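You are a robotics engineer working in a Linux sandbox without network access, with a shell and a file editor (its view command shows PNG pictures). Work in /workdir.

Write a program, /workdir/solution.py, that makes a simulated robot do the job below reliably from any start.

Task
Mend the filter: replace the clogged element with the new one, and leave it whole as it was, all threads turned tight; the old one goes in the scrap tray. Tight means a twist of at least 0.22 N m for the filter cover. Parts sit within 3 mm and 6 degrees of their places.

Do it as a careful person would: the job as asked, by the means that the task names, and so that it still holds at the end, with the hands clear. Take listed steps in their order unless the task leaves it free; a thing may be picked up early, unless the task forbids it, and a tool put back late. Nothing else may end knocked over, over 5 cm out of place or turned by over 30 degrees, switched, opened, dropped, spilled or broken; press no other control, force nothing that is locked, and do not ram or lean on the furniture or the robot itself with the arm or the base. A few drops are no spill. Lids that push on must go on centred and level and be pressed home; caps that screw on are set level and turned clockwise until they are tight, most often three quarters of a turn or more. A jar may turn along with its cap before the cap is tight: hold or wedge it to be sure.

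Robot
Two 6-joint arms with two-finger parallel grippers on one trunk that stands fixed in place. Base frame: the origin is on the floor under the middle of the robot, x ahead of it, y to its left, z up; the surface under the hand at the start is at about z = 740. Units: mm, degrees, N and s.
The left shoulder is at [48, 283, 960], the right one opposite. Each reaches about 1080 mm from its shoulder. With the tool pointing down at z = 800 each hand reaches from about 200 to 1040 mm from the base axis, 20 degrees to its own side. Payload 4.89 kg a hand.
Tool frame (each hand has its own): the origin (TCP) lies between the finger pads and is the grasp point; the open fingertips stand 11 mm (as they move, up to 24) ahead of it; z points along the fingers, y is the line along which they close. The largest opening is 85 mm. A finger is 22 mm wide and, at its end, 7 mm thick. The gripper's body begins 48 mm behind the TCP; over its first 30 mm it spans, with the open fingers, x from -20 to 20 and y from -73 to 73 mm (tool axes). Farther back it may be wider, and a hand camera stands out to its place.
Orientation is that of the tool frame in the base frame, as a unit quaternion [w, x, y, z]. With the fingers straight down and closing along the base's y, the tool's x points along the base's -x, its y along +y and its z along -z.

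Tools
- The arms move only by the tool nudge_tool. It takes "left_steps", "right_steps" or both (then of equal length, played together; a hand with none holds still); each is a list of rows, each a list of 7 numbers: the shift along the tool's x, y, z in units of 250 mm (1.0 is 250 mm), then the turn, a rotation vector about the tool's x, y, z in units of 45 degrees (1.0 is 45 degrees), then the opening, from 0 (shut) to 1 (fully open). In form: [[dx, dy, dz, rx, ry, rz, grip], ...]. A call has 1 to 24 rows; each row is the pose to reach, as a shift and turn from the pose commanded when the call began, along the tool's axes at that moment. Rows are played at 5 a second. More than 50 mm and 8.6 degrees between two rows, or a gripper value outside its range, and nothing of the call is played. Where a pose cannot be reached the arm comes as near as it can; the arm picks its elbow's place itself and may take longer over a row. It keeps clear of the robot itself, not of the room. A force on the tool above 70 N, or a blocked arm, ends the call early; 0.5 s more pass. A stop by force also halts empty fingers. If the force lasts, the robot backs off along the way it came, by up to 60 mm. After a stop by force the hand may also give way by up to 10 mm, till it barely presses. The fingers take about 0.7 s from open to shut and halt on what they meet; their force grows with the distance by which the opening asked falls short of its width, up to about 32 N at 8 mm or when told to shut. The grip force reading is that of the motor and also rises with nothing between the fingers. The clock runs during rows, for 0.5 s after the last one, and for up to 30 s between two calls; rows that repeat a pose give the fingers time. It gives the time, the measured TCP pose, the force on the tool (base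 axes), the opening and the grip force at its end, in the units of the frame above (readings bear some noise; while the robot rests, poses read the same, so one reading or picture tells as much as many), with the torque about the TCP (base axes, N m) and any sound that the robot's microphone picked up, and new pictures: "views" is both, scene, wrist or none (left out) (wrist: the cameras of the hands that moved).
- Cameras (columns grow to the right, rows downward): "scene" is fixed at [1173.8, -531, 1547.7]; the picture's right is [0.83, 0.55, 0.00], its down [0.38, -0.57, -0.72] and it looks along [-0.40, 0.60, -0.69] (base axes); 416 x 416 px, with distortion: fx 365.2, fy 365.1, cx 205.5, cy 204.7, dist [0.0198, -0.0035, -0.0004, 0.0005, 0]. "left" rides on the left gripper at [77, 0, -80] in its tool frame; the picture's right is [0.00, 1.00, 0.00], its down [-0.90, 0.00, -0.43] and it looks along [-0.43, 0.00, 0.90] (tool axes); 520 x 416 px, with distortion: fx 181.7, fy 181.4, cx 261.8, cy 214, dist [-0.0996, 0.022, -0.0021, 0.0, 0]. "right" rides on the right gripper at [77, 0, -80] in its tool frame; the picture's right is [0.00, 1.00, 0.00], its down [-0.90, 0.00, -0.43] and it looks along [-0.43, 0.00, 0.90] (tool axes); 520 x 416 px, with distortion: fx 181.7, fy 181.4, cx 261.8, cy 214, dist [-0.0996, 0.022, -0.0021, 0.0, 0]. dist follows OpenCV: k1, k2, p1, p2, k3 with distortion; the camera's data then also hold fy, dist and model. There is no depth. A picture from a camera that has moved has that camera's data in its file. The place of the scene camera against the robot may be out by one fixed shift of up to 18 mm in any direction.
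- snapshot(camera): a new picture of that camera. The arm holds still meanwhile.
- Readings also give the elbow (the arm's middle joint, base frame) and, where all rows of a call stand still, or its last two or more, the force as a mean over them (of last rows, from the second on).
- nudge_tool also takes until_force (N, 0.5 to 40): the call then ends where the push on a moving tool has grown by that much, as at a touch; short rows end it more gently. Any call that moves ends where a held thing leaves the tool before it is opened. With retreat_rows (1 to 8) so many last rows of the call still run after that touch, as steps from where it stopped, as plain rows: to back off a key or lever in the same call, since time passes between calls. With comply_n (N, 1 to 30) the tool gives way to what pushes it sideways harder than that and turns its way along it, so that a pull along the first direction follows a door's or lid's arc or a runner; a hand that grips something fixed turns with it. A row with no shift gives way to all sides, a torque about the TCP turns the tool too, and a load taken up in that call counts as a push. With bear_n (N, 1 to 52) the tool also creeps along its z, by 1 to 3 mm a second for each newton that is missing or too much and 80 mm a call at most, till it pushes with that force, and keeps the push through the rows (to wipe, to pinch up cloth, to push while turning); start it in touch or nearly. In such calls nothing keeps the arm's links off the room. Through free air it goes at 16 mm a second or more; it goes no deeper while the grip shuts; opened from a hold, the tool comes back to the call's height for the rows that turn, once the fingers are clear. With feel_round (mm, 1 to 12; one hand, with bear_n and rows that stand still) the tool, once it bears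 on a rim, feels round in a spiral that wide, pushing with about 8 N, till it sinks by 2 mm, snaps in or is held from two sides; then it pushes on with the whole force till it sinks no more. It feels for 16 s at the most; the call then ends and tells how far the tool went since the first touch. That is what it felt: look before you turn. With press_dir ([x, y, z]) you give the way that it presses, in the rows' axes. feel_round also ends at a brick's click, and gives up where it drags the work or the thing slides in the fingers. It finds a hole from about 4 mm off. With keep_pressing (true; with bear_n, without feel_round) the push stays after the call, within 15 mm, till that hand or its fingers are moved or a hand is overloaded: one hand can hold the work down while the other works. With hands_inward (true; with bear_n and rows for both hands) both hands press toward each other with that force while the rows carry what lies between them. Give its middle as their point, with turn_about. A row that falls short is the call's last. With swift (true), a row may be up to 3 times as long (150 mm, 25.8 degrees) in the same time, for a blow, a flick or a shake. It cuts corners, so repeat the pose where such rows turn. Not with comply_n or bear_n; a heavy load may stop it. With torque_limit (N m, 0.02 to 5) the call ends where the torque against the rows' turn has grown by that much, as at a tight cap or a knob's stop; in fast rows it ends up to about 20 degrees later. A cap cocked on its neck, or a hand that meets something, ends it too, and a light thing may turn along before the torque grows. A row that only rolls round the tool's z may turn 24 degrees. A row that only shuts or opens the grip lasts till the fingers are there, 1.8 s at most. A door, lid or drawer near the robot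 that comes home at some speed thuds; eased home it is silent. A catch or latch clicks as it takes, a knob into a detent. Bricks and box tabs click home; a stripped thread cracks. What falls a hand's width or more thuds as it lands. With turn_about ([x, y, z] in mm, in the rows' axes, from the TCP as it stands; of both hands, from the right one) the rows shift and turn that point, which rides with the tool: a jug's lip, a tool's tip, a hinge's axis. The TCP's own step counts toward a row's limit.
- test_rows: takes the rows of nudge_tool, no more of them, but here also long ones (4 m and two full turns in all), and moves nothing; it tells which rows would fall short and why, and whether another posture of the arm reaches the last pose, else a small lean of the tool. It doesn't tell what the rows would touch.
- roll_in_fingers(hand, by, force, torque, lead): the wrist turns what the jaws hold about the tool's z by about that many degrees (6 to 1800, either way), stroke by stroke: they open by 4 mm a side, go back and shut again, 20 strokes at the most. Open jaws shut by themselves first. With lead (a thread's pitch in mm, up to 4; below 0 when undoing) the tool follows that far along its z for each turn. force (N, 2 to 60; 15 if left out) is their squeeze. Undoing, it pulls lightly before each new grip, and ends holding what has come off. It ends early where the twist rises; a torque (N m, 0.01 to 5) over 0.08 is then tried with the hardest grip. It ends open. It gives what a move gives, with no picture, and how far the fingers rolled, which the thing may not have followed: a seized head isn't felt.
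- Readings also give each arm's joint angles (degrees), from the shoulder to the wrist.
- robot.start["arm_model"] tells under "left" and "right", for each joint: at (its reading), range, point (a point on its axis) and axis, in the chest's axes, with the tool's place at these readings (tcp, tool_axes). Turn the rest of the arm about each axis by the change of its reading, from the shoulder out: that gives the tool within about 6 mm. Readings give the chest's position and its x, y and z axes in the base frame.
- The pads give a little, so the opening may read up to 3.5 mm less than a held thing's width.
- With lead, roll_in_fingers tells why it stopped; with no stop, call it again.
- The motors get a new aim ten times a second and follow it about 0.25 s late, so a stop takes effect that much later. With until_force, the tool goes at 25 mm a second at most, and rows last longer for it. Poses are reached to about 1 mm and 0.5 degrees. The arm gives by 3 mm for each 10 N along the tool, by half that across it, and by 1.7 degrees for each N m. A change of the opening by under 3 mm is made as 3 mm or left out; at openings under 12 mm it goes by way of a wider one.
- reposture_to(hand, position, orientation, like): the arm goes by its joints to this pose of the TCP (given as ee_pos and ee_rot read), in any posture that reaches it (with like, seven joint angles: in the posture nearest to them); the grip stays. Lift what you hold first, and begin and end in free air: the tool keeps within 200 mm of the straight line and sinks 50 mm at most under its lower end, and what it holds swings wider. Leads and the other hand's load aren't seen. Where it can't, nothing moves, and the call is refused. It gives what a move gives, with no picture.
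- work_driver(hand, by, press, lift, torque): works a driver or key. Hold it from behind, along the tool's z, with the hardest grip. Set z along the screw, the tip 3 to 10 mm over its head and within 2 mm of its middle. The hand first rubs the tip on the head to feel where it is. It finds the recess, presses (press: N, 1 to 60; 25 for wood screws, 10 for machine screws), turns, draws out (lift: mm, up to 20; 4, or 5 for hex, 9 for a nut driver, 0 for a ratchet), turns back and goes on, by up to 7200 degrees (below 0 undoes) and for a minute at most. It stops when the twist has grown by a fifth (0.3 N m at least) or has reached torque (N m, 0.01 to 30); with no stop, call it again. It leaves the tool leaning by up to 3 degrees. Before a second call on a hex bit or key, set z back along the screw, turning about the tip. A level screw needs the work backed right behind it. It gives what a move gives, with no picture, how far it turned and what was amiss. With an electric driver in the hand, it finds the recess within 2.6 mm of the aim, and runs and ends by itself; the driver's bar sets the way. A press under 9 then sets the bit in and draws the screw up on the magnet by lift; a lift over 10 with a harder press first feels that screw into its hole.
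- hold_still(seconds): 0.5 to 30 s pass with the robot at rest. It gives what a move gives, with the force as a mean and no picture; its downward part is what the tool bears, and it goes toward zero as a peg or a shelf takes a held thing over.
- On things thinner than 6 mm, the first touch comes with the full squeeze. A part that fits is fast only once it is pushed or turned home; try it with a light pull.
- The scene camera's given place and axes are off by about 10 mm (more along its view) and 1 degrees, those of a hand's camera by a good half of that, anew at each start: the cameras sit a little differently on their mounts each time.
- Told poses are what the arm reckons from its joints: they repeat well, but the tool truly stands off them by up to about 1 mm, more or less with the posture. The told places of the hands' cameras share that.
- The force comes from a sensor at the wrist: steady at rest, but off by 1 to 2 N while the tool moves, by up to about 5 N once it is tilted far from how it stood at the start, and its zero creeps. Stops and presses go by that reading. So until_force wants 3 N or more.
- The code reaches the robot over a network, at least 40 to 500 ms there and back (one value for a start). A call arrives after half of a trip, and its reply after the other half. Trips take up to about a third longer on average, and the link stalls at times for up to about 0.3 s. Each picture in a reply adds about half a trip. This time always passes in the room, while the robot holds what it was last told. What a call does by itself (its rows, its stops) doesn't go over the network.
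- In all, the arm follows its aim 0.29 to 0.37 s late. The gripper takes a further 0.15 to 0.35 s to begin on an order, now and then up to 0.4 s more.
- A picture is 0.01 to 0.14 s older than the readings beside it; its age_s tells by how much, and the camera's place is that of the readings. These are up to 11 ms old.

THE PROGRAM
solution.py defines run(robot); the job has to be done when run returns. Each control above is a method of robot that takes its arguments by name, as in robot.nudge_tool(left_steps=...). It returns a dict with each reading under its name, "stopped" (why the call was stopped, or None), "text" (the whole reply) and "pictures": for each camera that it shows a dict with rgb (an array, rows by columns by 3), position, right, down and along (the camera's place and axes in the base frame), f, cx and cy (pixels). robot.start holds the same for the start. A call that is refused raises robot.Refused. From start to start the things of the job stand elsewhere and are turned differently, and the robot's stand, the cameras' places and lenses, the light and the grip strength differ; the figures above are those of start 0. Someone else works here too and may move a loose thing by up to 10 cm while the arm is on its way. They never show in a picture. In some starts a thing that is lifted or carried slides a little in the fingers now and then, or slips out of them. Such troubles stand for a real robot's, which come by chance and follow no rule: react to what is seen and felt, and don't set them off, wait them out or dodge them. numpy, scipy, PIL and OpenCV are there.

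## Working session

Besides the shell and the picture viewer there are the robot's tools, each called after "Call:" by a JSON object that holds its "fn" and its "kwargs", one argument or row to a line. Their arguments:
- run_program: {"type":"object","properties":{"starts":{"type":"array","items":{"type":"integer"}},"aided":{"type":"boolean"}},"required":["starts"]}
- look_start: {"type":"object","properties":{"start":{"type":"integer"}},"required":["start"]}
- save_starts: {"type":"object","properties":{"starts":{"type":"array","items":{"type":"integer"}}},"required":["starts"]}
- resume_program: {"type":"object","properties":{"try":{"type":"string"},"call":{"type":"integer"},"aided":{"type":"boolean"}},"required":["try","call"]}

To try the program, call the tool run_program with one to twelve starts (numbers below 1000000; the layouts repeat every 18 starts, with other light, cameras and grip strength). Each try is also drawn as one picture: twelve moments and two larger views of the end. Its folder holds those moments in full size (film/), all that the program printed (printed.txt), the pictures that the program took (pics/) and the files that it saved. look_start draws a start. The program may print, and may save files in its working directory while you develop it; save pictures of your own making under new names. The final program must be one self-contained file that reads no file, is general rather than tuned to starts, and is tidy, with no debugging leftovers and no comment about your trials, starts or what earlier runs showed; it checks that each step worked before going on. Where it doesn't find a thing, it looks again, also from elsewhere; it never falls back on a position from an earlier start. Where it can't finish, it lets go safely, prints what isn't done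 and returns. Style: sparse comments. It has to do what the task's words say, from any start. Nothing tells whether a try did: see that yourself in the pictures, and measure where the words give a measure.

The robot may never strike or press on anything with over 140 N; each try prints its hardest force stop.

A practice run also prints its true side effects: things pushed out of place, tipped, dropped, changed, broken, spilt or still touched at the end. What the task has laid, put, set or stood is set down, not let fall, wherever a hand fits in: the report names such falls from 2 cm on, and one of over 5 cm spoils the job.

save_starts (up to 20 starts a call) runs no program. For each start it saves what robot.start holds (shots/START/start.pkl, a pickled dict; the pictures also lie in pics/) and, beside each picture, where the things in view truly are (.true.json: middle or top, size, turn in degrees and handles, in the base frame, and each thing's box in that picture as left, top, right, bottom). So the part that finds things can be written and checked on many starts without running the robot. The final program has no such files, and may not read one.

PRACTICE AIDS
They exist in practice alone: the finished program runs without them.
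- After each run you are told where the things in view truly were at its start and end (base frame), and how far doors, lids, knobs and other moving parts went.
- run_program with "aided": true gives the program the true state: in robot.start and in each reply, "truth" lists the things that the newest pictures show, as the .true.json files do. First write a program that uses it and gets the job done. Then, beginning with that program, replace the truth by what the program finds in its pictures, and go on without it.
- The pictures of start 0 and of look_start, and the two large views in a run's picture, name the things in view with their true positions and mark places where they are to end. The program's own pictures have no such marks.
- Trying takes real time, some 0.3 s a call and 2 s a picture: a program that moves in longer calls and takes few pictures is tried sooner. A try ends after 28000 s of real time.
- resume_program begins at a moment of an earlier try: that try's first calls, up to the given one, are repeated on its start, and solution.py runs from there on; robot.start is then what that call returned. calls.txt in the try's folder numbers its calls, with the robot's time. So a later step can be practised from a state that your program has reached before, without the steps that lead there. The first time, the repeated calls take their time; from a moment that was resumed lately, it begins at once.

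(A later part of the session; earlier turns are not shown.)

```bash
cd /workdir/dev; cat src/60_job.py
```

```text
# ---------------------------------------------------------------- the job

TIGHT = 0.31
STACK = ('old element', 'new element', 'valve', 'spring', 'cover')
SPIRAL = [np.zeros(3)] + [radius * direction(angle) for radius, angles in ((1.1, (0, 180, 90, 270)), (2.0, (0, 180, 60, 240, 120, 300)))
                          for angle in angles]


class Job(Eyes):
    def __init__(self, robot):
        super().__init__(robot)
        self.move = None
        self.shifts = dict.fromkeys(PARTS, 0)
        self.bumps = self.changes = 0
        self.flats = None        # a heading across two of the cover's flats
        self.screwed = True
        self.laid = set()        # parts set where they have to end,
        self.unchecked = set()   # and those of them that want a look
        self.wanted = STACK

    # ---- carrying

    def free_spots(self, name, near):
        """Bare places on the table in front of the leaflet, as rows of (x, y, cost), nearest first."""
        room, offsets = self.room, np.arange(-540.0, 541.0, 30.0)
        points = np.array([room['filter'].centre + [a, b, 5] for a in offsets for b in offsets])
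        points = points[(room.beyond_leaflet(points) < -40) & self.top.bare(points)]
        skip = (name, *room.riders(name))
        gap = np.minimum(room.gap(points, skip), room.gap(points + 25 * UP, skip)) - PARTS[name].radius
        gap[room.without(*skip).ground(points) > TABLE + 1] = 0
        others = [np.linalg.norm(points - room[n].centre, axis=1) for n in PARTS if n in room and n not in skip]
        crowd = np.maximum(0, 120 - np.min(others + [np.full(len(points), 999.0)], 0))
        cost = 0.5 * np.linalg.norm(points[:, :2] - near[:2], axis=1) + 2 * np.maximum(0, 45 - gap) + crowd
        spots = np.column_stack([points[:, :2], cost])[gap > 18]
        return spots[np.argsort(spots[:, 2])]

    def ready_spots(self, name, spots):
        """Those spots from which the main hand can take the standing part with its fingers straight down."""
        part, hand = PARTS[name], self.main
        held = grasp(part, 0.0, 0.0, [(part.seat - part.floor, 0.0, 0.0)])
        spots = spots[np.linalg.norm(spots[:, :2] - hand.arm.base[:2], axis=1) < hand.arm.upper + hand.arm.fore + 80][:60]
        centres = np.column_stack([spots[:, :2], np.full(len(spots), TABLE + part.half)])
        cost = np.min([comfort(hand, self.room, holding(held, centres, hand.facing(centres) + roll, 0.0), 50.0,
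                               min(85.0, part.width + 26.0), skip=(name, *self.room.riders(name))) for roll in (-90, -45, 0, 45, 90)], 0)
        return np.column_stack([spots[:, :2], spots[:, 2] + cost])[np.isfinite(cost)]

    def plan(self, name, goals, hands=None, leans=LEANS, pose=None):
        if not len(goals.spots):
            return None
        riders = self.room.riders(name)
        seated = pose is None and self.room.on_filter(name) and self.room[name].tilt < 12
        return plan_move(self.room, name, pose or self.room[name], goals, hands or [self.main, self.other(self.main)],
                         leans[np.abs(leans) <= 20] if riders else leans, seated, riders, 20.0 * min(self.bumps + self.changes // 2, 4))

    def take(self, name, move):
        """Go over a part, look at it again, grip it and lift it."""
        hand, before, self.move = self.use(move.hand), self.room[name], move
        if hand.opening > move.opening + 3:
            hand.grip(move.opening)
        hand.go(raised(move.pick, move.hover))
        if hand.opening < move.opening - 3:
            hand.grip(move.opening)
        pose, riders = self.inspect(hand, name), self.room.riders(name)
        shift = np.linalg.norm(pose.centre - before.centre)
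        if shift > 6 or pose.axis @ before.axis < 0.99:
            self.unsure |= {name} if shift > 9 else set()
            raise Changed()
        yaw = move.pick[3] + wrap(heading(pose.axis) - heading(before.axis)) * (4 < pose.tilt < 176)
        pick = holding(move.held.moved([0, np.median(hand.middles or 0), 0]), pose.centre[None], [yaw], move.pick[4])[0]
        hand.settle(raised(pick, move.hover))
        self.room.forget(name)
        self.laid -= {name, *riders}
        if hand.follow([pick], 4.0, until_force=5):
            raise Bumped(f'a finger met something on the way down to the {name}')
        hand.settle(pick)
        hand.grip(0)
        if abs(hand.width - PARTS[name].width) > 4.5:
            raise Bumped(f'the fingers shut to {hand.width} mm on the {name}')
        self.note_grip(hand, name, pose, riders)
        if move.lift > 12 and hand.follow([raised(pick, 8.0)], 2.0, until_force=15):
            raise Bumped(f'the {name} is stuck')
        hand.follow([raised(pick, move.lift)], 12.0)

    def release(self, move):
        hand = move.hand
        load = {name: hand.in_room(pose) for name, pose in hand.load}
        name = hand.load[0][0]
        hand.grip(PARTS[name].loose)
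        self.room.update(load)
        rest = at(load[name].centre, move.goals.ground + PARTS[name].height(move.goals.tilt))
        self.room.put(name, Pose(rest, direction(heading(load[name].axis), move.goals.tilt)))
        hand.rise(max(move.hover, 30.0))
        return set(load)

    def set_down(self, move):
        hand, name = move.hand, move.hand.load[0][0]
        hand.go(raised(move.place, move.goals.lift))
        if not any(hand.follow([raised(move.place, by)], step, until_force=3.5) for by, step in ((14.0, 3.0), (-12.0, 1.6))):
            raise Bumped(f'nothing under the {name}')
        if hand.pose[2] > move.place[2] + 20:
            raise Bumped(f'something under the {name}')
        return self.release(move)

    def way_up(self, name, spots, pose, steps):
        """The first of at most so many moves that leave a part standing."""
        part = PARTS[name]
        if steps == 1:
            return self.plan(name, Goals(spots[::max(1, len(spots) // 24)]), pose=pose)
        now = pose or self.room[name]
        roomy = spots[self.room.gap(np.column_stack([spots[:, :2], np.full(len(spots), TABLE + 5)]), (name,)) > 75]
        for tilt in [t for t in part.rests[1:] if -100 < t - now.tilt < 25]:
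            for spot, way in itertools.product(roomy[::max(1, len(roomy) // 14)], np.arange(0.0, 360.0 if tilt < 180 else 1.0, 45.0)):
                there = Pose(at(spot, TABLE + part.height(tilt)), direction(way, tilt))
                move = self.plan(name, Goals(spot, tilt=tilt, headings=np.array([way])), pose=pose)
                if move and self.way_up(name, spots, there, steps - 1):
                    return move
        return None

    def bring_near(self, name):
        """One move toward having a part stand on the table within easy reach of the main hand."""
        pose = self.room[name]
        move = self.plan(name, Goals(self.ready_spots(name, self.free_spots(name, self.room['filter'].centre))[:30]))
        spots = self.free_spots(name, pose.centre)[:200]
        if pose.tilt < 20:
            move = move or self.plan(name, Goals(self.ready_spots(name, spots)))
        for steps in (1, 2, 3):
            move = move or self.way_up(name, spots, None, steps)
        self.shifts[name] += 1
        if self.shifts[name] > 14:
            raise Astray([name], 'cannot move')
        if move is None:
            return self.roll_out(name)
        self.take(name, move)
        self.set_down(move)
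        if pose.tilt > 4:
            self.unsure.add(name)
        else:
            self.inspect(move.hand, name)

    def roll_out(self, name):
        """Stroke a part out of a place where the fingers cannot get round it."""
        stroke = plan_stroke(self.room, name, self.hands)
        if stroke is None:
            raise Astray([name], 'cannot reach')
        hand, start, end = stroke
        self.use(hand).grip(0)
        hand.go(raised(start, 25.0))
        self.unsure.add(name)
        hand.follow([raised(start, -8.0)], 1.2, until_force=3.5)
        hand.follow([hand.pose + end - start], 2.0, until_force=20)
        hand.rise(35.0)
        hand.grip(50.0)

    def scrap(self, name):
        tray, tilt = self.room['tray'], self.room[name].tilt
        offsets = np.array([(a, b, 0) for a in (-30, -15, 0, 15, 30) for b in (-12, 0, 12)], float)
        spots = np.column_stack([tray.world(offsets)[:, :2], 2 * np.linalg.norm(offsets, axis=1)])
        if tilt < 45:
            goals = Goals(spots, TABLE + TRAY_FLOOR)
        else:
            goals = Goals(np.repeat(spots[4:11:3], 2, 0), TABLE + TRAY_FLOOR, 90.0, tray.yaw + np.tile([0.0, 180.0], 3))
        move = self.plan(name, goals)
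        if self.room.in_place(name) and (move is None or self.bumps > 2):
            return self.lay({name})
        if move is None:
            return self.bring_near(name)
        self.take(name, move)
        move.hand.go(raised(move.place, goals.lift))
        view = self.look(move.hand)
        if not self.confirm([view], 'tray'):
            self.search(['tray'], [view])
        move.place[:2] += self.room['tray'].world(tray.local(at(move.spot, TABLE)))[:2] - move.spot[:2]
        self.lay(self.set_down(move))

    # ---- putting back

    def lay(self, names):
        self.laid |= names
        self.unchecked |= names

    def install(self, name):
        part, hand, room = PARTS[name], self.main, self.room
        under = {'valve': ('filter', 'new element'), 'spring': ('valve',)}.get(name, ('filter',))
        seat = at(np.mean([room[each].centre for each in under], 0), TABLE + part.seat)
        goals = Goals(at(seat, 0), seat[2] - part.half, floor=TABLE + part.floor, lift=part.mouth + 5 - part.seat + part.half)
        move = self.plan(name, goals, [hand], np.zeros(1)) if room[name].tilt < 4 else None
        if move is None:
            return self.bring_near(name)
        self.take(name, move)
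        hand.go(raised(move.place, goals.lift))
        self.insert(move, seat)
        if name == 'cover':
            self.screw_on()
        else:
            self.lay(self.release(move))

    def insert(self, move, seat):
        """Lower the held part to its seat. Where it catches on an edge, try a little to the sides."""
        hand, aim = move.hand, seat
        if hand.load[0][0] != 'spring':
            self.check_grip(hand)
        name, held = hand.load[0]

        def over(point, height):
            return raised(holding(held, point[None], move.place[3:4], -pitch(held))[0], height)

        hand.settle(over(aim, move.goals.lift))
        for catch in PARTS[name].catches:
            doubt = 3.0
            for offset in SPIRAL:
                point = aim + offset @ tool_axes(move.place).T
                hand.follow([over(point, catch + doubt)], 3.0, until_force=4)
                if hand.pose[2] > over(point, catch + doubt + 3)[2]:
                    raise Bumped(f'something is in the way of the {name}')
                hand.settle(over(point, catch + doubt))
                if hand.sink(doubt + 1.7):
                    aim = point
                    break
                catch, doubt = hand.pose[2] - over(point, 0.0)[2], 2.0
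                hand.follow([over(point, catch + doubt)])
            else:
                raise Bumped(f'the {name} does not go in')
        hand.follow([over(aim, -6.0)], 1.0, until_force=3.5)
        if hand.pose[2] > over(aim, 4.0)[2]:
            raise Bumped(f'the {name} does not go home')

    def check(self):
        """Look at what has been laid uppermost on the filter, or else in the tray."""
        name = max(self.unchecked, key=STACK.index)
        under = {name} if name == 'old element' else set(STACK[1:STACK.index(name) + 1])
        name = 'valve' if name in self.room.riders('valve') else name
        views = self.close_views(name, 2, None if name == 'old element' else [self.main])
        if not views:
            raise NoWay(f'no view of the {name}')
        self.unchecked -= {name, *self.room.riders(name)}
        if name == 'old element':
            self.confirm(views, 'tray')
        if self.confirm(views, name, 3.0 * (name != 'old element')) and 'tray' in self.room and self.room.in_place(name):
            self.unchecked -= under

    # ---- the thread

    def grip_cover(self, roll):
        """Grip the cover on the filter across two flats, with the wrist rolled about so far. Gives force and twist before."""
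        hand, centre = self.use(self.main), self.room.seat('cover', -THREAD / 2).centre
        yaw = hand.facing(centre) + roll
        pose = np.array([*centre + tip_reach(58) * UP, yaw + (self.flats - yaw + 15) % 30 - 15, 0.0])
        if hand.opening < 85:
            hand.grip(85.0)
        if np.linalg.norm(hand.pose[:3] - pose[:3]) > 15:
            hand.go(raised(pose, 45.0))
            if hand.follow([pose], 5.0, until_force=7):
                raise Bumped('a finger met the cover')
        elif abs(hand.pose[3] - pose[3]) > 2:
            hand.roll(hand.pose[3] - pose[3], step=23.0)
        hand.settle(pose)
        rest = hand.feel()
        hand.grip(0)
        if abs(hand.width - 58.5) > 4:
            raise Bumped(f'the fingers shut to {hand.width} mm on the cover')
        if np.hypot(*(hand.feel()[0] - rest[0])[:2]) > 25:
            raise Bumped('the cover is not midway between the fingers')
        return rest

    def turn_cover(self, angle, **options):
        """Clockwise by this angle, following the thread. Gives the angle made and whether the twist ended it."""
        hand, start, stopped = self.main, self.main.pose[3], False
        for share in np.diff(np.linspace(0, angle, 1 + int(np.ceil(abs(angle) / 190)))):
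            stopped = stopped or hand.roll(share, share / 360 * PITCH, **options)
        self.flats += hand.pose[3] - start
        return start - hand.pose[3], stopped

    def comes_free(self, rest):
        hand, before = self.main, self.main.pose[2]
        hand.play([[0, 0, -z, 0, 0, 0] for z in (1, 2, 3, 3, 3)])
        free = hand.pose[2] - before > 2 and hand.feel()[0][2] - rest[0][2] > -3
        hand.play([[0, 0, z, 0, 0, 0] for z in (1, 2, 3)])
        return free

    def unscrew(self):
        for _ in range(10):
            rest = self.grip_cover(-135.0)
            self.turn_cover(-270.0)
            if self.comes_free(rest):
                self.main.grip(85.0)
                self.room['cover'], self.screwed = self.room.seat('cover'), False
                return
        raise Failed('the cover does not come off')

    def pull_tight(self, rest):
        for _ in range(14):
            self.turn_cover(2.5)
            if self.main.feel()[1][2] - rest[1][2] > TIGHT:
                return True
        return False

    def screw_on(self):
        hand, turned = self.main, 0.0
        hand.load, self.flats, self.screwed = [], hand.pose[3], True
        self.room['cover'] = self.room.seat('cover')
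        while turned < 1900:
            rest = self.grip_cover(135.0)
            if turned < 300:
                hand.play([[0, 0, 0.8, 0, 0, 0], [0, 0, 1.5, 0, 0, 0]])
            angle, stopped = self.turn_cover(255.0, torque_limit=0.2)
            turned += max(angle, 30.0)
            if stopped and self.pull_tight(rest):
                hand.grip(85.0)
                hand.rise(45.0)
                self.room['cover'] = self.room.seat('cover', -min(THREAD, turned / 360 * PITCH))
                return self.lay({'cover'} | self.laid & {'old element'})
        raise Bumped('the cover does not get tight')

    # ---- mishaps

    def put_aside(self, hand):
        """Set what the hand holds down on the table, upright if that can be done."""
        (name, held), move = hand.load[0], self.move
        part, centre = PARTS[name], hand.in_room(held).centre
        if np.linalg.norm((centre - self.room['filter'].centre)[:2]) < 30:
            if hand.follow([raised(hand.pose, max(0.0, TABLE + part.mouth + 5 + part.half - centre[2]))], 3.0, until_force=20):
                raise Bumped(f'the {name} is stuck')
        spots = self.free_spots(name, centre)[:60]
        for tilt, sign in itertools.product(part.rests, (1, -1)):
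            lean, move.goals = wrap(-pitch(held) - sign * tilt), Goals(spots, tilt=tilt)
            if len(spots) and LEANS.min() - 3 <= lean <= LEANS.max() + 3:
                _, places, costs = placings(hand, self.room, name, held, move.goals, lean, ())
                if np.isfinite(costs).any():
                    move.place = places[np.argmin(costs + 0.2 * np.abs(places[:, 3] - hand.pose[3]))]
                    self.set_down(move)
                    return self.unsure.add(name)
        raise Bumped(f'no place for the {name}')

    def let_go(self, hand):
        """Lower whatever is still between the fingers until it bears on something, open them and draw back."""
        hand.load = []
        hand.feel()
        if hand.opening == 0 and hand.width > 8:
            with contextlib.suppress(Bumped):
                hand.follow([raised(hand.pose, min(0.0, TABLE + 22 - hand.pose[2]))], 2.0, until_force=4)
        if hand.opening == 0:
            hand.grip(min(85.0, max(hand.width + 18, 50.0)))
        with contextlib.suppress(Bumped):
            hand.rise(np.clip(TABLE + 160 - hand.pose[2], 15.0, 60.0))

    def recover(self, trouble):
        hand = self.active
        self.unchecked = set(self.laid)
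        while self.unsure:
            self.room.forget(self.unsure.pop())
        if hand.load and not isinstance(trouble, Dropped):
            with contextlib.suppress(Bumped, Dropped):
                return self.put_aside(hand)
        self.let_go(hand)

    # ---- the order of work

    def next_part(self):
        """The first part that is not yet where it has to end. What was laid on top of it has to come off again."""
        self.laid = {name for name in self.laid if self.room.in_place(name)}
        name = next((name for name in self.wanted if name not in self.laid), None)
        if name in STACK[1:]:
            self.laid &= set(STACK[:STACK.index(name)])
        self.unchecked &= self.laid
        return name

    def step(self):
        """Do the next thing. Gives False when nothing is left."""
        room = self.room
        lost = [name for name in ('tray', 'cover', *self.wanted[:-1]) if name not in room]
        if self.flats is None:
            self.survey()
            self.flats = float(room['filter'].yaw)
        elif lost:
            self.search(lost, itertools.chain([self.look(self.active)], self.scan(self.active.tool.centre, 230.0, lowest=LOW + 30)))
        elif self.unsure:
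            self.examine(max(self.unsure))
        else:
            name = self.next_part()
            in_way = [each for each in STACK[:0:-1] if each not in self.laid and room.on_filter(each) and each not in room.riders('valve')]
            if self.screwed and 'cover' not in self.laid:
                self.unscrew()
            elif in_way:
                self.bring_near(in_way[0])
            elif self.unchecked:
                self.check()
            elif name == 'old element':
                self.scrap(name)
            elif name:
                self.install(name)
            else:
                return False
        return True

    def mend(self):
        self.get_ready()
        for _ in range(100):
            try:
                if not self.step():
                    return
            except Changed:
                self.changes += 1
            except (Bumped, Dropped) as trouble:
                self.bumps += isinstance(trouble, Bumped)
                if self.bumps > 10:
                    raise
                self.recover(trouble)
            except Astray as trouble:
                # The filter can still be made whole when only the old element has got away.
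                inside = 'old element' in self.room and self.room.on_filter('old element')
                if trouble.names != ['old element'] or inside:
                    raise
                self.wanted = STACK[1:]
                self.laid.discard('old element')
                self.unsure.discard('old element')
        raise Failed('too many mishaps')

    def withdraw(self):
        for hand in (self.active, self.other(self.active)):
            with contextlib.suppress(Bumped, Failed):
                hand.go(hand.home)


def run(robot):
    job, why = Job(robot), 'the old element has got away'
    try:
        job.mend()
    except Exception as trouble:
        why = trouble
        if job.active.opening == 0:
            with contextlib.suppress(Bumped, Failed):
                job.recover(trouble)
    job.withdraw()
    missing = [name for name in STACK if name not in job.laid]
    if missing:
        print(f'Not done ({why}). Not in place: the ' + ', the '.join(missing) + '.')
```

```bash
cd /workdir/dev; cat src/00_head.py src/10_parts.py src/20_arm.py src/30_hand.py
```

```text
"""Replace the element of the return filter: cover, valve with spring and old element out; new element, valve, spring and cover in."""
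import contextlib
import itertools

import cv2
import numpy as np
from scipy.spatial.transform import Rotation

TABLE = 740.0
LOW = TABLE + 165.0    # nothing on the table but the leaflet stands higher
UP = np.array([0.0, 0.0, 1.0])
SIDES = ('left', 'right')
CAMERA = np.array([77.0, 0.0, -80.0])


class Failed(Exception):
    """The job cannot go on."""


class Astray(Failed):
    """Things are out of sight or out of reach."""

    def __init__(self, names, why):
        super().__init__(f'{why} the ' + ' and the '.join(names))
        self.names = names


class Bumped(Exception):
    """A move did not arrive."""


class NoWay(Bumped):
    """A move was not begun."""


class Changed(Exception):
    """Something is not where the step was planned for."""


class Dropped(Exception):
    """The held thing left the fingers."""


def wrap(deg):
    return (deg + 180.0) % 360.0 - 180.0


def heading(v):
    return np.degrees(np.arctan2(v[..., 1], v[..., 0]))


def direction(yaw, tilt=90.0):
    yaw, tilt = np.broadcast_arrays(np.radians(yaw), np.radians(tilt))
    return np.stack([np.cos(yaw) * np.sin(tilt), np.sin(yaw) * np.sin(tilt), np.cos(tilt)], -1)


def unit(v):
    return v / np.maximum(np.linalg.norm(v, axis=-1, keepdims=True), 1e-9)


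def at(xy, z):
    return np.array([xy[0], xy[1], z], float)


def tool_axes(pose):
    """A pose is (x, y, z, yaw, lean): the jaws close level, and a positive lean points the fingers away from the camera."""
    yaw, lean = pose[..., 3], pose[..., 4]
    return np.stack([direction(yaw, 270.0 - lean), direction(yaw + 90.0), direction(yaw, 180.0 - lean)], -1)


def tip_reach(width):
    return np.sqrt(57.05 ** 2 - (width / 2 - 5.0) ** 2) - 32.5


# ---------------------------------------------------------------- the things

def combined(a, b):
    return np.hypot(np.maximum(a, 0), np.maximum(b, 0)) + np.minimum(np.maximum(a, b), 0)


class Can:
    """A cylinder along z."""

    def __init__(self, radius, low, high, look, x=0.0, y=0.0):
        self.radius, self.low, self.high, self.look, self.xy = radius, low, high, look, np.array([x, y], float)
        self.corners = np.array([at(self.xy + radius * direction(a)[:2], z) for a in range(0, 360, 30)
                                 for z in np.linspace(low, high, 2 + int((high - low) / 20))])

    def gap(self, p):
        radial = np.hypot(p[..., 0] - self.xy[0], p[..., 1] - self.xy[1])
        return combined(radial - self.radius, np.maximum(self.low - p[..., 2], p[..., 2] - self.high))

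    def span(self, eye, rays):
        """Where rays enter and leave it."""
        x, y = eye[..., 0] - self.xy[0], eye[..., 1] - self.xy[1]
        a, b = rays[..., 0] ** 2 + rays[..., 1] ** 2 + 1e-12, rays[..., 0] * x + rays[..., 1] * y
        root = np.sqrt(np.maximum(b * b - a * (x * x + y * y - self.radius ** 2), 0))
        low, high = ((z - eye[..., 2]) / (rays[..., 2] + 1e-12) for z in (self.low, self.high))
        return np.maximum((-b - root) / a, np.minimum(low, high)), np.minimum((root - b) / a, np.maximum(low, high))

    def edges(self, eye):
        """Points on its outline as seen from the eye, and the way that the outline runs there."""
        turn = np.linspace(0, 360, int(np.clip(4 * self.radius, 20, 96)), endpoint=False)
        rel = eye[:2] - self.xy
        grazing = heading(rel) + np.array([-1, 1]) * np.degrees(np.arccos(min(self.radius / (np.hypot(*rel) + 1e-6), 1)))
        rises = np.arange(self.low + 2.5, self.high - 2, 2.5)
        points = [self.radius * direction(turn) + at(self.xy, z) for z in (self.low, self.high)]
        points += [self.radius * direction(a) + at(self.xy, 0) + np.outer(rises, UP) for a in grazing]
        return np.vstack(points), np.vstack([direction(turn + 90)] * 2 + [np.tile(UP, (2 * len(rises), 1))])


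class Prism:
    """A convex, anticlockwise profile in y and z, drawn out along x."""

    def __init__(self, profile, low, high, look):
        self.profile, self.low, self.high, self.look = np.array(profile, float), low, high, look
        self.sides = np.roll(self.profile, -1, 0) - self.profile
        self.corners = np.array([(x, y, z) for x in (low, high) for y, z in self.profile])
        self.normals = np.array([(0, z, -y) for y, z in unit(self.sides)] + [(-1, 0, 0), (1, 0, 0)])
        self.offsets = (self.corners @ self.normals.T).max(0)

    def gap(self, p):
        rel = p[..., None, 1:] - self.profile
        along = np.clip((rel * self.sides).sum(-1) / (self.sides ** 2).sum(-1), 0, 1)
        flat = np.linalg.norm(rel - along[..., None] * self.sides, axis=-1).min(-1)
        inside = (p @ self.normals[:-2].T < self.offsets[:-2]).all(-1)
        return combined(np.where(inside, -flat, flat), np.maximum(self.low - p[..., 0], p[..., 0] - self.high))

    def span(self, eye, rays):
        near, far = -np.inf, np.inf
        for normal, offset in zip(self.normals, self.offsets):
            slope = rays @ normal + 1e-12
            depth = (offset - eye @ normal) / slope
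            near, far = np.where(slope < 0, np.maximum(near, depth), near), np.where(slope > 0, np.minimum(far, depth), far)
        return near, far

    def edges(self, eye):
        ends = self.corners.reshape(2, -1, 3)
        points, runs = [], []
        for a, b in zip(np.vstack([*ends, ends[0]]), np.vstack([*np.roll(ends, 1, 1), ends[1]])):
            length = np.linalg.norm(b - a)
            steps = np.arange(6.0, length - 5, max(4.0, length / 50))
            points.append(a + np.outer(steps, unit(b - a)))
            runs.append(np.tile(unit(b - a), (len(steps), 1)))
        return np.vstack(points), np.vstack(runs)


def block(x, y, z, look):
    return Prism([(y[0], z[0]), (y[1], z[0]), (y[1], z[1]), (y[0], z[1])], *x, look)


def walls(x, y, top, look):
    return [block(*span, (0, top), look) for span in (((-x, x), (-y, 2 - y)), ((-x, x), (y - 2, y)), ((-x, 2 - x), (-y, y)), ((x - 2, x), (-y, y)))]


class Thing:
    """Solids in a frame of their own. The first so many have sharp outlines."""

    def __init__(self, solids, sharp=None):
        self.solids, self.sharp = solids, solids[:sharp]
        self.corners = np.vstack([solid.corners for solid in solids])
        self.low, self.high = self.corners.min(0), self.corners.max(0)
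        self.size = np.linalg.norm(self.corners, axis=1).max()

    def gap(self, points):
        gap = np.linalg.norm(np.maximum(np.maximum(self.low - points, points - self.high), 0), axis=-1)
        near = gap < 95
        gap[near] = np.min([solid.gap(points[near]) for solid in self.solids], 0)
        return gap

    def cast(self, eye, rays):
        """How far each ray goes, and the look of what it meets."""
        depth, look = np.full(rays.shape[:-1], np.inf), np.zeros(rays.shape[:-1], int)
        for solid in self.solids:
            near, far = solid.span(eye, rays)
            first = (near < far) & (far > 0) & (near < depth)
            depth[first], look[first] = near[first], LOOK[solid.look]
        return depth, look


class Part(Thing):
    """A round part of the filter, with its middle at the origin."""

    def __init__(self, solids, width, grip, depth, seat, floor, mouth, catches, rests):
        super().__init__(solids)
        self.width, self.loose = width, min(85.0, width + 18.0)    # the jaws' opening on it, and when they let it go
        self.grip, self.depth = grip, depth    # the point of its axis that is held, and how far the fingertips pass it
        self.seat = seat      # heights over the table in the whole filter: of its middle,
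        self.floor = floor    # of what the fingers must keep over,
        self.mouth = mouth    # and of what its foot must clear on the way in and out
        self.catches = catches    # how far over its place it stops on an edge if it comes in off centre
        self.rests = rests        # tilts at which it lies still
        self.half, self.radius = round(self.high[2]), self.high[0]

    def height(self, tilt):
        """Of its middle over what it rests on."""
        cos, sin = np.cos(np.radians(tilt)), np.abs(np.sin(np.radians(tilt)))
        return np.max([can.radius * sin - z * cos for can in self.solids for z in (can.low, can.high)], axis=0)


def element(pleats):
    solids = [Can(19.5, -40, -37, 'steel'), Can(18.8, -37, 37, pleats), Can(19.5, 37, 40, 'steel'), Can(8.5, -40.1, 40.1, pleats)]
    return Part(solids, 39, 29, 11, 66, 84, 81.5, (55.5, 12), (0, 90))


PARTS = {
    'cover': Part([Can(29.5, -37, 35, 'flank'), Can(27.7, 35, 37, 'black'), Can(26, -37.1, -36, 'hole')],
                  58, 14, 14, 114, 75, 138, (4.5,), (0, 90, 180)),
    'valve': Part([Can(7.5, -13, -5, 'blue'), Can(15.5, -5, 5, 'blue'), Can(7, 5, 13, 'brass')],
                  31, 0, 9, 111, 107.5, 106, (6.5,), (0, 42, 90, 142, 180)),
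    'spring': Part([Can(10.5, -11, 11, 'wire'), Can(7, -11.1, 11.1, 'any')], 21, 1, 7, 127, 118, 124, (7.5,), (0, 90)),
    'old element': element('sludge'),
    'new element': element('paper'),
}
THREAD, PITCH = 6.0, 2.0    # the cover's seat is where its thread begins
TRAY, TRAY_FLOOR = np.array([75.0, 55.0, 32.0]), 4.0
THINGS = dict(
    PARTS,
    laden=Thing(PARTS['valve'].solids + [Can(10.5, 5, 27, 'wire')]),    # the valve with the spring on it
    filter=Thing([block((-85, 85), (-60, 60), (0, 6.5), 'red')]
                 + [Can(8.9, 6.5, 8, 'steel', x, y) for x in (-72, 72) for y in (-47, 47)]
                 + [Can(7, 8, 12.3, 'steel', x, y) for x in (-72, 72) for y in (-47, 47)]
                 + [block((-50, 50), (-33, 33), (6.5, 13), 'steel'), Can(30, 13, 71, 'steel'), Can(25, 71, 81.5, 'steel'),
                    Can(21, 81, 81.6, 'any'), block((-12, 12), (25, 40), (37, 61), 'steel'),
                    block((-12, 12), (40, 48), (37, 61), 'brass'), block((-10, 10), (48, 61), (39, 59), 'red')], sharp=9),
    tray=Thing(walls(74.8, 54.8, 32, 'metal') + walls(75, 55, 31.8, 'any') + [block((-73, 73), (-53, 53), (0, TRAY_FLOOR), 'metal')],
               sharp=4),
    carton=Thing([block((-98, 98), (-72, 72), (0, 112), 'any')]),
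    leaflet=Thing([Prism([(0, 0), (193, 0), (134, 265)], -210, 210, 'print')]),
)


class Pose:
    """Where a thing is: its origin, its z axis and the heading of its x axis. May hold many at once."""

    def __init__(self, centre, axis=UP, yaw=0.0):
        self.centre, self.yaw, axis = np.array(centre, float), np.array(yaw, float), unit(np.array(axis, float))
        side = unit(np.cross(axis, direction(self.yaw)) + 1e-7 * direction(self.yaw + 90))
        self.frame = np.stack([np.cross(side, axis), side, np.broadcast_to(axis, side.shape)], -1)

    @property
    def axis(self):
        return self.frame[..., 2]

    @property
    def tilt(self):
        return np.degrees(np.arccos(np.clip(self.axis[..., 2], -1, 1)))

    def local(self, points):
        rel = points - self.centre
        return (rel[..., None, :] @ self.frame)[..., 0, :] if self.frame.ndim > 2 else rel @ self.frame

    def world(self, points):
        return points @ self.frame.T + self.centre

    def moved(self, shift, turn=(0.0, 0.0, 0.0)):
        pose = Pose(self.centre + shift, UP, self.yaw + turn[2])
        pose.frame = cv2.Rodrigues(np.radians(turn))[0] @ self.frame
        return pose


def riding(valve):
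    """The spring's pose on the valve."""
    return valve.moved((PARTS['spring'].seat - PARTS['valve'].seat) * valve.axis)


class Room(dict):
    """What is known to stand on the table: poses by name."""

    def seat(self, name, over=0.0):
        return Pose(self['filter'].centre + (PARTS[name].seat + over) * UP)

    def on_filter(self, name):
        rel = self[name].centre - self['filter'].centre
        return np.hypot(*rel[:2]) < 25 and rel[2] > 55

    def in_place(self, name):
        """Whether a part is where it has to end."""
        if name == 'old element':
            inside = self['tray'].local(self[name].centre)
            return (np.abs(inside[:2]) < TRAY[:2] - 15).all() and inside[2] < TRAY_FLOOR + PARTS[name].half + 4
        miss = self[name].centre - self.seat(name, -THREAD * (name == 'cover')).centre
        return np.hypot(*miss[:2]) < 4 and abs(miss[2]) < 2.5 and self[name].tilt < 6

    def riders(self, name):
        rides = name == 'valve' and {name, 'spring'} <= set(self) and np.linalg.norm(self['spring'].centre - riding(self[name]).centre) < 5
        return ('spring',) if rides and self[name].tilt < 20 else ()

    def put(self, name, pose):
        self.update({rider: riding(pose) for rider in self.riders(name)}, **{name: pose})

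    def having(self, name, pose):
        room = Room(self)
        room.put(name, pose)
        return room

    def forget(self, name):
        for each in (*self.riders(name), name):
            self.pop(each, None)

    def without(self, *names):
        return Room({name: pose for name, pose in self.items() if name not in names})

    def ground(self, points):
        """Height of what lies under each point."""
        tops = np.column_stack([points[:, :2], np.full(len(points), TABLE + 400)])
        drops = [THINGS[name].cast(pose.local(tops), np.tile(-pose.frame[2], (len(tops), 1)))[0] for name, pose in self.items()
                 if name != 'leaflet']
        return TABLE + 400 - np.min(drops + [np.full(len(tops), 400.0)], 0)

    def gap(self, points, skip=()):
        """Distance from points to the nearest thing, the table itself aside."""
        gaps = [THINGS[name].gap(pose.local(points)) - 4 * (name == 'leaflet') for name, pose in self.items() if name not in skip]
        return np.min(gaps + [np.full(points.shape[:-1], 999.0)], 0)

    def beyond_leaflet(self, points):
        return self['leaflet'].local(points)[..., 1] if 'leaflet' in self else np.zeros(points.shape[:-1])


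# ---------------------------------------------------------------- reach and clearance

class Arm:
    """Closed-form kinematics of one arm, elbow up."""

    def __init__(self, start, side):
        model = start['arm_model'][side]
        point = np.array(model['point']) + start['chest position']
        across = np.array(model['axis'][1])
        self.base, self.range = point[0], np.array(model['range'])[[0, 1, 3, 4, 5, 6]]
        self.sign = 1.0 if side == 'right' else -1.0
        span = lambda i, j: np.linalg.norm(np.cross(point[j] - point[i], across))
        offset = lambda i: abs((point[i] - point[0]) @ across)
        self.upper, self.fore = span(1, 3), span(3, 4)
        self.shifts = offset(1), offset(4), offset(5)
        tcp = np.array(model['tcp']) + start['chest position']
        self.wrist = (tcp - point[5]) @ np.array(model['axis'][5]) * -self.sign
        self.tool = abs((tcp - point[5]) @ np.array(model['axis'][6]))

    def solve(self, poses):
        """Joint angles, whether they are within reach, and the arm's corner points."""
        axes = tool_axes(poses)
        x, z = axes[..., 0], axes[..., 2]
        last = poses[:, :3] - self.tool * z
        rel = last - self.base
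        swing = heading(rel) - self.sign * np.degrees(np.arcsin(np.clip(self.shifts[2] / np.hypot(rel[:, 0], rel[:, 1]), 0, 1)))
        out, inward = direction(swing), direction(swing + 90.0 * self.sign)
        link = unit(np.cross(z, inward)) * self.sign
        middle = last - self.wrist * link
        r, h = ((middle - self.base) * out).sum(1), middle[:, 2] - self.base[2]
        cosine = (r * r + h * h - self.upper ** 2 - self.fore ** 2) / (2 * self.upper * self.fore)
        bend = np.arccos(np.clip(cosine, -1, 1))
        lift = np.degrees(np.arctan2(r, h) - np.arctan2(self.fore * np.sin(bend), self.upper + self.fore * np.cos(bend)))
        pitch = np.degrees(np.arctan2((link * out).sum(1), link[:, 2]))
        tilt = np.degrees(np.arccos(np.clip((z * inward).sum(1), -1, 1)))
        roll = np.degrees(np.arctan2((np.cross(x, link) * z).sum(1), -(x * link).sum(1))) * self.sign
        joints = np.stack([swing * self.sign, lift, np.degrees(bend), lift + np.degrees(bend) - pitch + 90.0, tilt, roll], 1)
        ok = ((joints > self.range[:, 0] + 4) & (joints < self.range[:, 1] - 4)).all(1)
        ok &= (joints[:, 2] > 14) & (np.abs(tilt - 90) < 65) & (r > 200)
        elbow = self.base + self.upper * direction(swing, lift)
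        corners = [(self.base + elbow) / 2 + self.shifts[0] * inward, elbow + self.shifts[0] * inward, elbow + self.shifts[1] * inward,
                   middle - (self.shifts[2] - self.shifts[1]) * inward, middle, last, poses[:, :3] - 110.0 * z]
        return joints, ok, corners

    @staticmethod
    def balls(corners):
        points, radii = [], []
        for a, b, count, radius in zip(corners, corners[1:], (6, 4, 16, 5, 4, 5), (92, 60, 43, 44, 44, 42)):
            points.append(a[:, None] + np.linspace(0, 1, count)[:, None] * (b - a)[:, None])
            radii += [radius] * count
        return np.concatenate(points, 1), np.array(radii, float)


def hand_balls(width, load):
    tip, balls = tip_reach(width), []
    for side in (-1, 1):
        balls += [(x, side * (width / 2 + 3.5), tip - 3.5 - back, 3.5) for x in (-7.5, 0, 7.5) for back in (0, 10, 20, 30)]
        balls += [(x, side * (width / 2 + y), tip - back, 0) for x in (-11, 11) for y in (0, 7) for back in (0, 12)]
        balls += [(x, side * (width / 2 + 10.5), tip - 13 - back, 5) for x in (-4, 4) for back in (0, 10, 20)]
        balls += [(0, side * (width / 2 + 13), tip - 46, 13), (0, side * max(45, width / 2 + 13), -64, 19), (0, side * 22, -72, 22)]
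    balls += [(0, 0, -72, 22), (82, 0, -91, 27), (50, 0, -110, 18)]
    balls += [(*corner, 0) for name, pose in load for corner in pose.world(PARTS[name].corners)]
    balls = np.array(balls, float)
    return balls[:, :3], balls[:, 3]


def clearance(arm, room, poses, width, load=(), skip=()):
    """For each pose: the room left round the arm and camera, and round the fingers and their load. Negative if out of reach."""
    poses = np.atleast_2d(poses)
    _, ok, corners = arm.solve(poses)
    arm_room, hand_room = np.full(len(poses), -99.0), np.full(len(poses), -99.0)
    if not ok.any():
        return arm_room, hand_room
    links, link_radii = arm.balls([c[ok] for c in corners])
    gaps = np.minimum(room.gap(links), links[..., 2] - TABLE)
    # Until the carton has been seen, it may stand anywhere behind the leaflet's foot.
    behind = (room.beyond_leaflet(links) > -20) & ('carton' not in room)
    gaps = (np.where(behind, np.minimum(gaps, links[..., 2] - TABLE - 112), gaps) - link_radii).min(1)
    points, radii = hand_balls(width, load)
    world = np.einsum('nij,kj->nki', tool_axes(poses[ok]), points) + poses[ok, None, :3]
    near = room.gap(world, skip) - radii
    bulky = np.flatnonzero(radii > 15)
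    arm_room[ok] = np.minimum(gaps, np.minimum(near[:, bulky], world[:, bulky, 2] - TABLE - radii[bulky]).min(1) + 3)
    hand_room[ok] = near.min(1)
    return arm_room, hand_room


def densify(corners, step, turn=8.0):
    poses = [corners[0]]
    for a, b in zip(corners, corners[1:]):
        count = int(np.ceil(max(np.linalg.norm((b - a)[:3]) / step, np.linalg.norm((b - a)[3:]) / turn, 1e-6)))
        poses += list(a + (b - a) * np.linspace(0, 1, count + 1)[1:, None])
    return np.array(poses)


def raised(pose, by):
    return pose + np.array([0, 0, by, 0, 0])


def route(arm, room, start, goal, width, load=()):
    """Corners of a short way with room to spare, or None."""
    def length(way):
        steps = np.diff(way, axis=0)
        return np.linalg.norm(steps[:, :3], axis=1).sum() + 0.5 * np.abs(steps[:, 3:]).sum() + 20 * len(way)

    low = max(start[2], goal[2])
    ways = [[start, goal]]
    for height in [low] + list(np.arange(low + 15, 1130, 20)):
        over_start, over_goal = raised(start, height - start[2]), raised(goal, height - goal[2])
        ways += [[start, over_start, goal], [start, over_goal, goal], [start, over_start, over_goal, goal]]
    rng = np.random.default_rng(0)
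    for _ in range(500):
        vias = [start + (goal - start) * share + rng.normal(size=5) * [70, 70, 50, 10, 0] * rng.uniform(0.3, 1.6)
                for share in np.sort(rng.uniform(-0.1, 1.1, rng.integers(1, 3)))]
        for via in vias:
            via[2] = max(via[2], min(start[2], goal[2])) + rng.uniform(0, 60)
            via[4] *= rng.integers(0, 2)
        ways.append([start, *vias, goal])
    ends = np.array(clearance(arm, room, np.array([start, goal]), width, load))
    ways = sorted((np.array(way) for way in ways), key=length)
    for margins in ((22, 14), (10, 6)):
        for way in ways:
            poses = densify(way, 12.0, 6.0)
            joints, ok, _ = arm.solve(poses)
            if not ok[1:].all() or np.abs(np.diff(joints, axis=0)).max() > 40:
                continue
            # Near a tight end the margin only has to grow from what it is there.
            rel = poses[:, None, :3] - [start[:3], goal[:3]]
            away = np.maximum(np.hypot(rel[..., 0], rel[..., 1]), np.abs(rel[..., 2]) - 45)
            need = np.minimum(np.array(margins)[:, None], (ends[:, None, :] - 0.5 + 0.15 * away).min(2))
            if (np.array(clearance(arm, room, poses, width, load)) >= need)[:, 1:].all():
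                return way
    return None


# ---------------------------------------------------------------- moving a hand

class Hand:
    def __init__(self, job, side):
        self.job, self.side = job, side
        self.arm = Arm(job.robot.start, side)
        self.opening = 85.0
        self.load = []              # names of what it holds, with their poses in the hand
        self.mount = np.zeros(6)    # its camera's shift and turn from where it is told to be
        self.middles = []           # where held parts were seen along the line of the jaws
        self.home = np.array([470.0, -470.0 * self.arm.sign, 1120.0, 0.0, 0.0])

    def read(self, key):
        return np.array(self.job.reply[self.side + '_' + key], float)

    @property
    def axes(self):
        return Rotation.from_quat(np.roll(self.read('ee_rot'), -1)).as_matrix()

    @property
    def pose(self):
        axes, joints = self.axes, self.read('joint angles')
        yaw, about = heading(axes[:, 1]) - 90.0, self.arm.sign * (joints[0] - joints[6])
        lean = np.degrees(np.arctan2(axes[:, 2] @ direction(yaw), -axes[2, 2]))
        return np.array([*self.read('ee_pos'), about + wrap(yaw - about), lean])

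    @property
    def tool(self):
        return Pose(self.read('ee_pos'), self.axes[:, 2], heading(self.axes[:, 0]))

    @property
    def width(self):
        return float(self.read('width'))

    def facing(self, point):
        """The yaw that puts the wrist's roll in the middle of its range."""
        rel = np.asarray(point)[..., :2] - self.arm.base[:2]
        return heading(rel) - self.arm.sign * np.degrees(np.arcsin(np.minimum(self.arm.shifts[2] / np.linalg.norm(rel, axis=-1), 1)))

    def play(self, rows, **options):
        """Rows of (shift in mm, turn in degrees). Tells whether a touch or a twist ended them."""
        steps = [[float(v) for v in (*np.divide(row[:3], 250), *np.divide(row[3:], 45), self.opening / 85)] for row in rows]
        try:
            self.job.reply = self.job.robot.nudge_tool(**{self.side + '_steps': steps}, **options)
        except self.job.robot.Refused as error:
            raise Failed(f'a move was refused ({error})')
        stop = self.job.reply['stopped'] or ''
        if self.load and ('left the tool' in stop or self.opening == 0 and self.width < PARTS[self.load[0][0]].width - 6):
            raise Dropped()
        if stop and 'asked' not in stop and 'left the tool' not in stop:
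            raise Bumped(stop)
        return bool(stop)

    def follow(self, corners, step=40.0, **options):
        poses, last = [], self.pose
        for corner in corners:
            poses += [last] * bool(poses) + list(densify([last, corner], step)[1:])
            last = corner
        while poses:
            batch, poses = np.array(poses[:21]), poses[21:]
            axes = self.axes
            turns = Rotation.from_matrix(axes.T @ tool_axes(batch)).as_rotvec(degrees=True)
            rows = np.hstack([(batch[:, :3] - self.read('ee_pos')) @ axes, turns])
            lead_in = np.linspace(0, 1, 2 + int(np.linalg.norm(turns[0]) / 8.5))[1:-1, None] * rows[0]
            if self.play(np.vstack([lead_in, rows])[:24], **options):
                return True
        return False

    def settle(self, pose):
        for _ in range(3):
            miss = np.abs(self.pose - pose)
            if np.hypot(*miss[:2]) < 0.4 and miss[2] < 0.7 and miss[3:].max() < 0.4:
                return
            self.follow([pose])

    def go(self, goal):
        """To a pose, round whatever is in the way. Down among the things it goes slowly and stops at a touch."""
        width = self.width if self.load else self.opening
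        way = route(self.arm, self.job.room, self.pose, goal, width, self.load)
        if way is None:
            raise NoWay(f'no free way for the {self.side} hand')
        (points, radii), stretches = hand_balls(width, self.load), []
        for a, b in zip(way, way[1:]):
            poses = densify([a, b], 8.0)[1:]
            rising = b[2] - a[2] > 3 * np.linalg.norm(np.delete(b - a, 2))
            low = ((poses[:, 2:3] + tool_axes(poses)[:, 2] @ points.T - radii).min(1) < LOW) & ~rising
            stretches += [(low[i], poses[i]) for i in np.flatnonzero(np.append(np.diff(low), True))]
        for low, group in itertools.groupby(stretches, lambda stretch: stretch[0]):
            corners = [corner for _, corner in group]
            if low:
                self.creep(corners)
            else:
                self.follow(corners, 22.0 if self.load else 40.0)
        if 3 < np.abs(self.pose - goal).max() < 20:
            self.creep([goal])
        if np.abs(self.pose - goal).max() > 5:
            raise Bumped(f'the {self.side} hand fell short')

    def creep(self, corners):
        if self.follow(corners, 8.0, until_force=10):
            raise Bumped(f'the {self.side} hand met something')

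    def rise(self, by):
        self.follow([raised(np.append(self.pose[:4], round(self.pose[4])), by)], 15.0)

    def grip(self, opening):
        self.opening = opening
        if opening > 0:
            self.load = []
        self.play([np.zeros(6)])
        for _ in range(3):
            if (self.width > opening - 4) if opening else self.read('grasp_force') > 12:
                break
            self.play([np.zeros(6)] * 2)

    def roll(self, angle, advance=0.0, step=8.0, **options):
        count = int(np.ceil(abs(angle) / step))
        return self.play(np.linspace(0, 1, count + 1)[1:, None] * [0, 0, advance, 0, 0, angle], **options)

    def feel(self):
        """Force and torque, averaged at rest."""
        self.job.reply = self.job.robot.hold_still(seconds=0.5)
        return self.read('mean force'), self.read('ft_torque')

    def sink(self, depth):
        """Creep down step by step. Tells whether nothing was felt in the way."""
        rest, end = self.feel()[0][2], self.pose[2] - depth
        for _ in range(int(2 * depth)):
            self.play([[*(-0.7 * self.axes[2]), 0, 0, 0]] * 3)
            if self.read('mean force')[2] - rest > 1.3:
                return False
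            if self.pose[2] < end:
                break
        return True

    def in_hand(self, pose):
        return Pose(self.tool.local(pose.centre), pose.axis @ self.axes)

    def in_room(self, pose):
        return Pose(self.tool.world(pose.centre), self.axes @ pose.axis)

    def hold(self, name, pose, riders):
        self.load = [(name, pose)] + [(rider, riding(pose)) for rider in riders]
```

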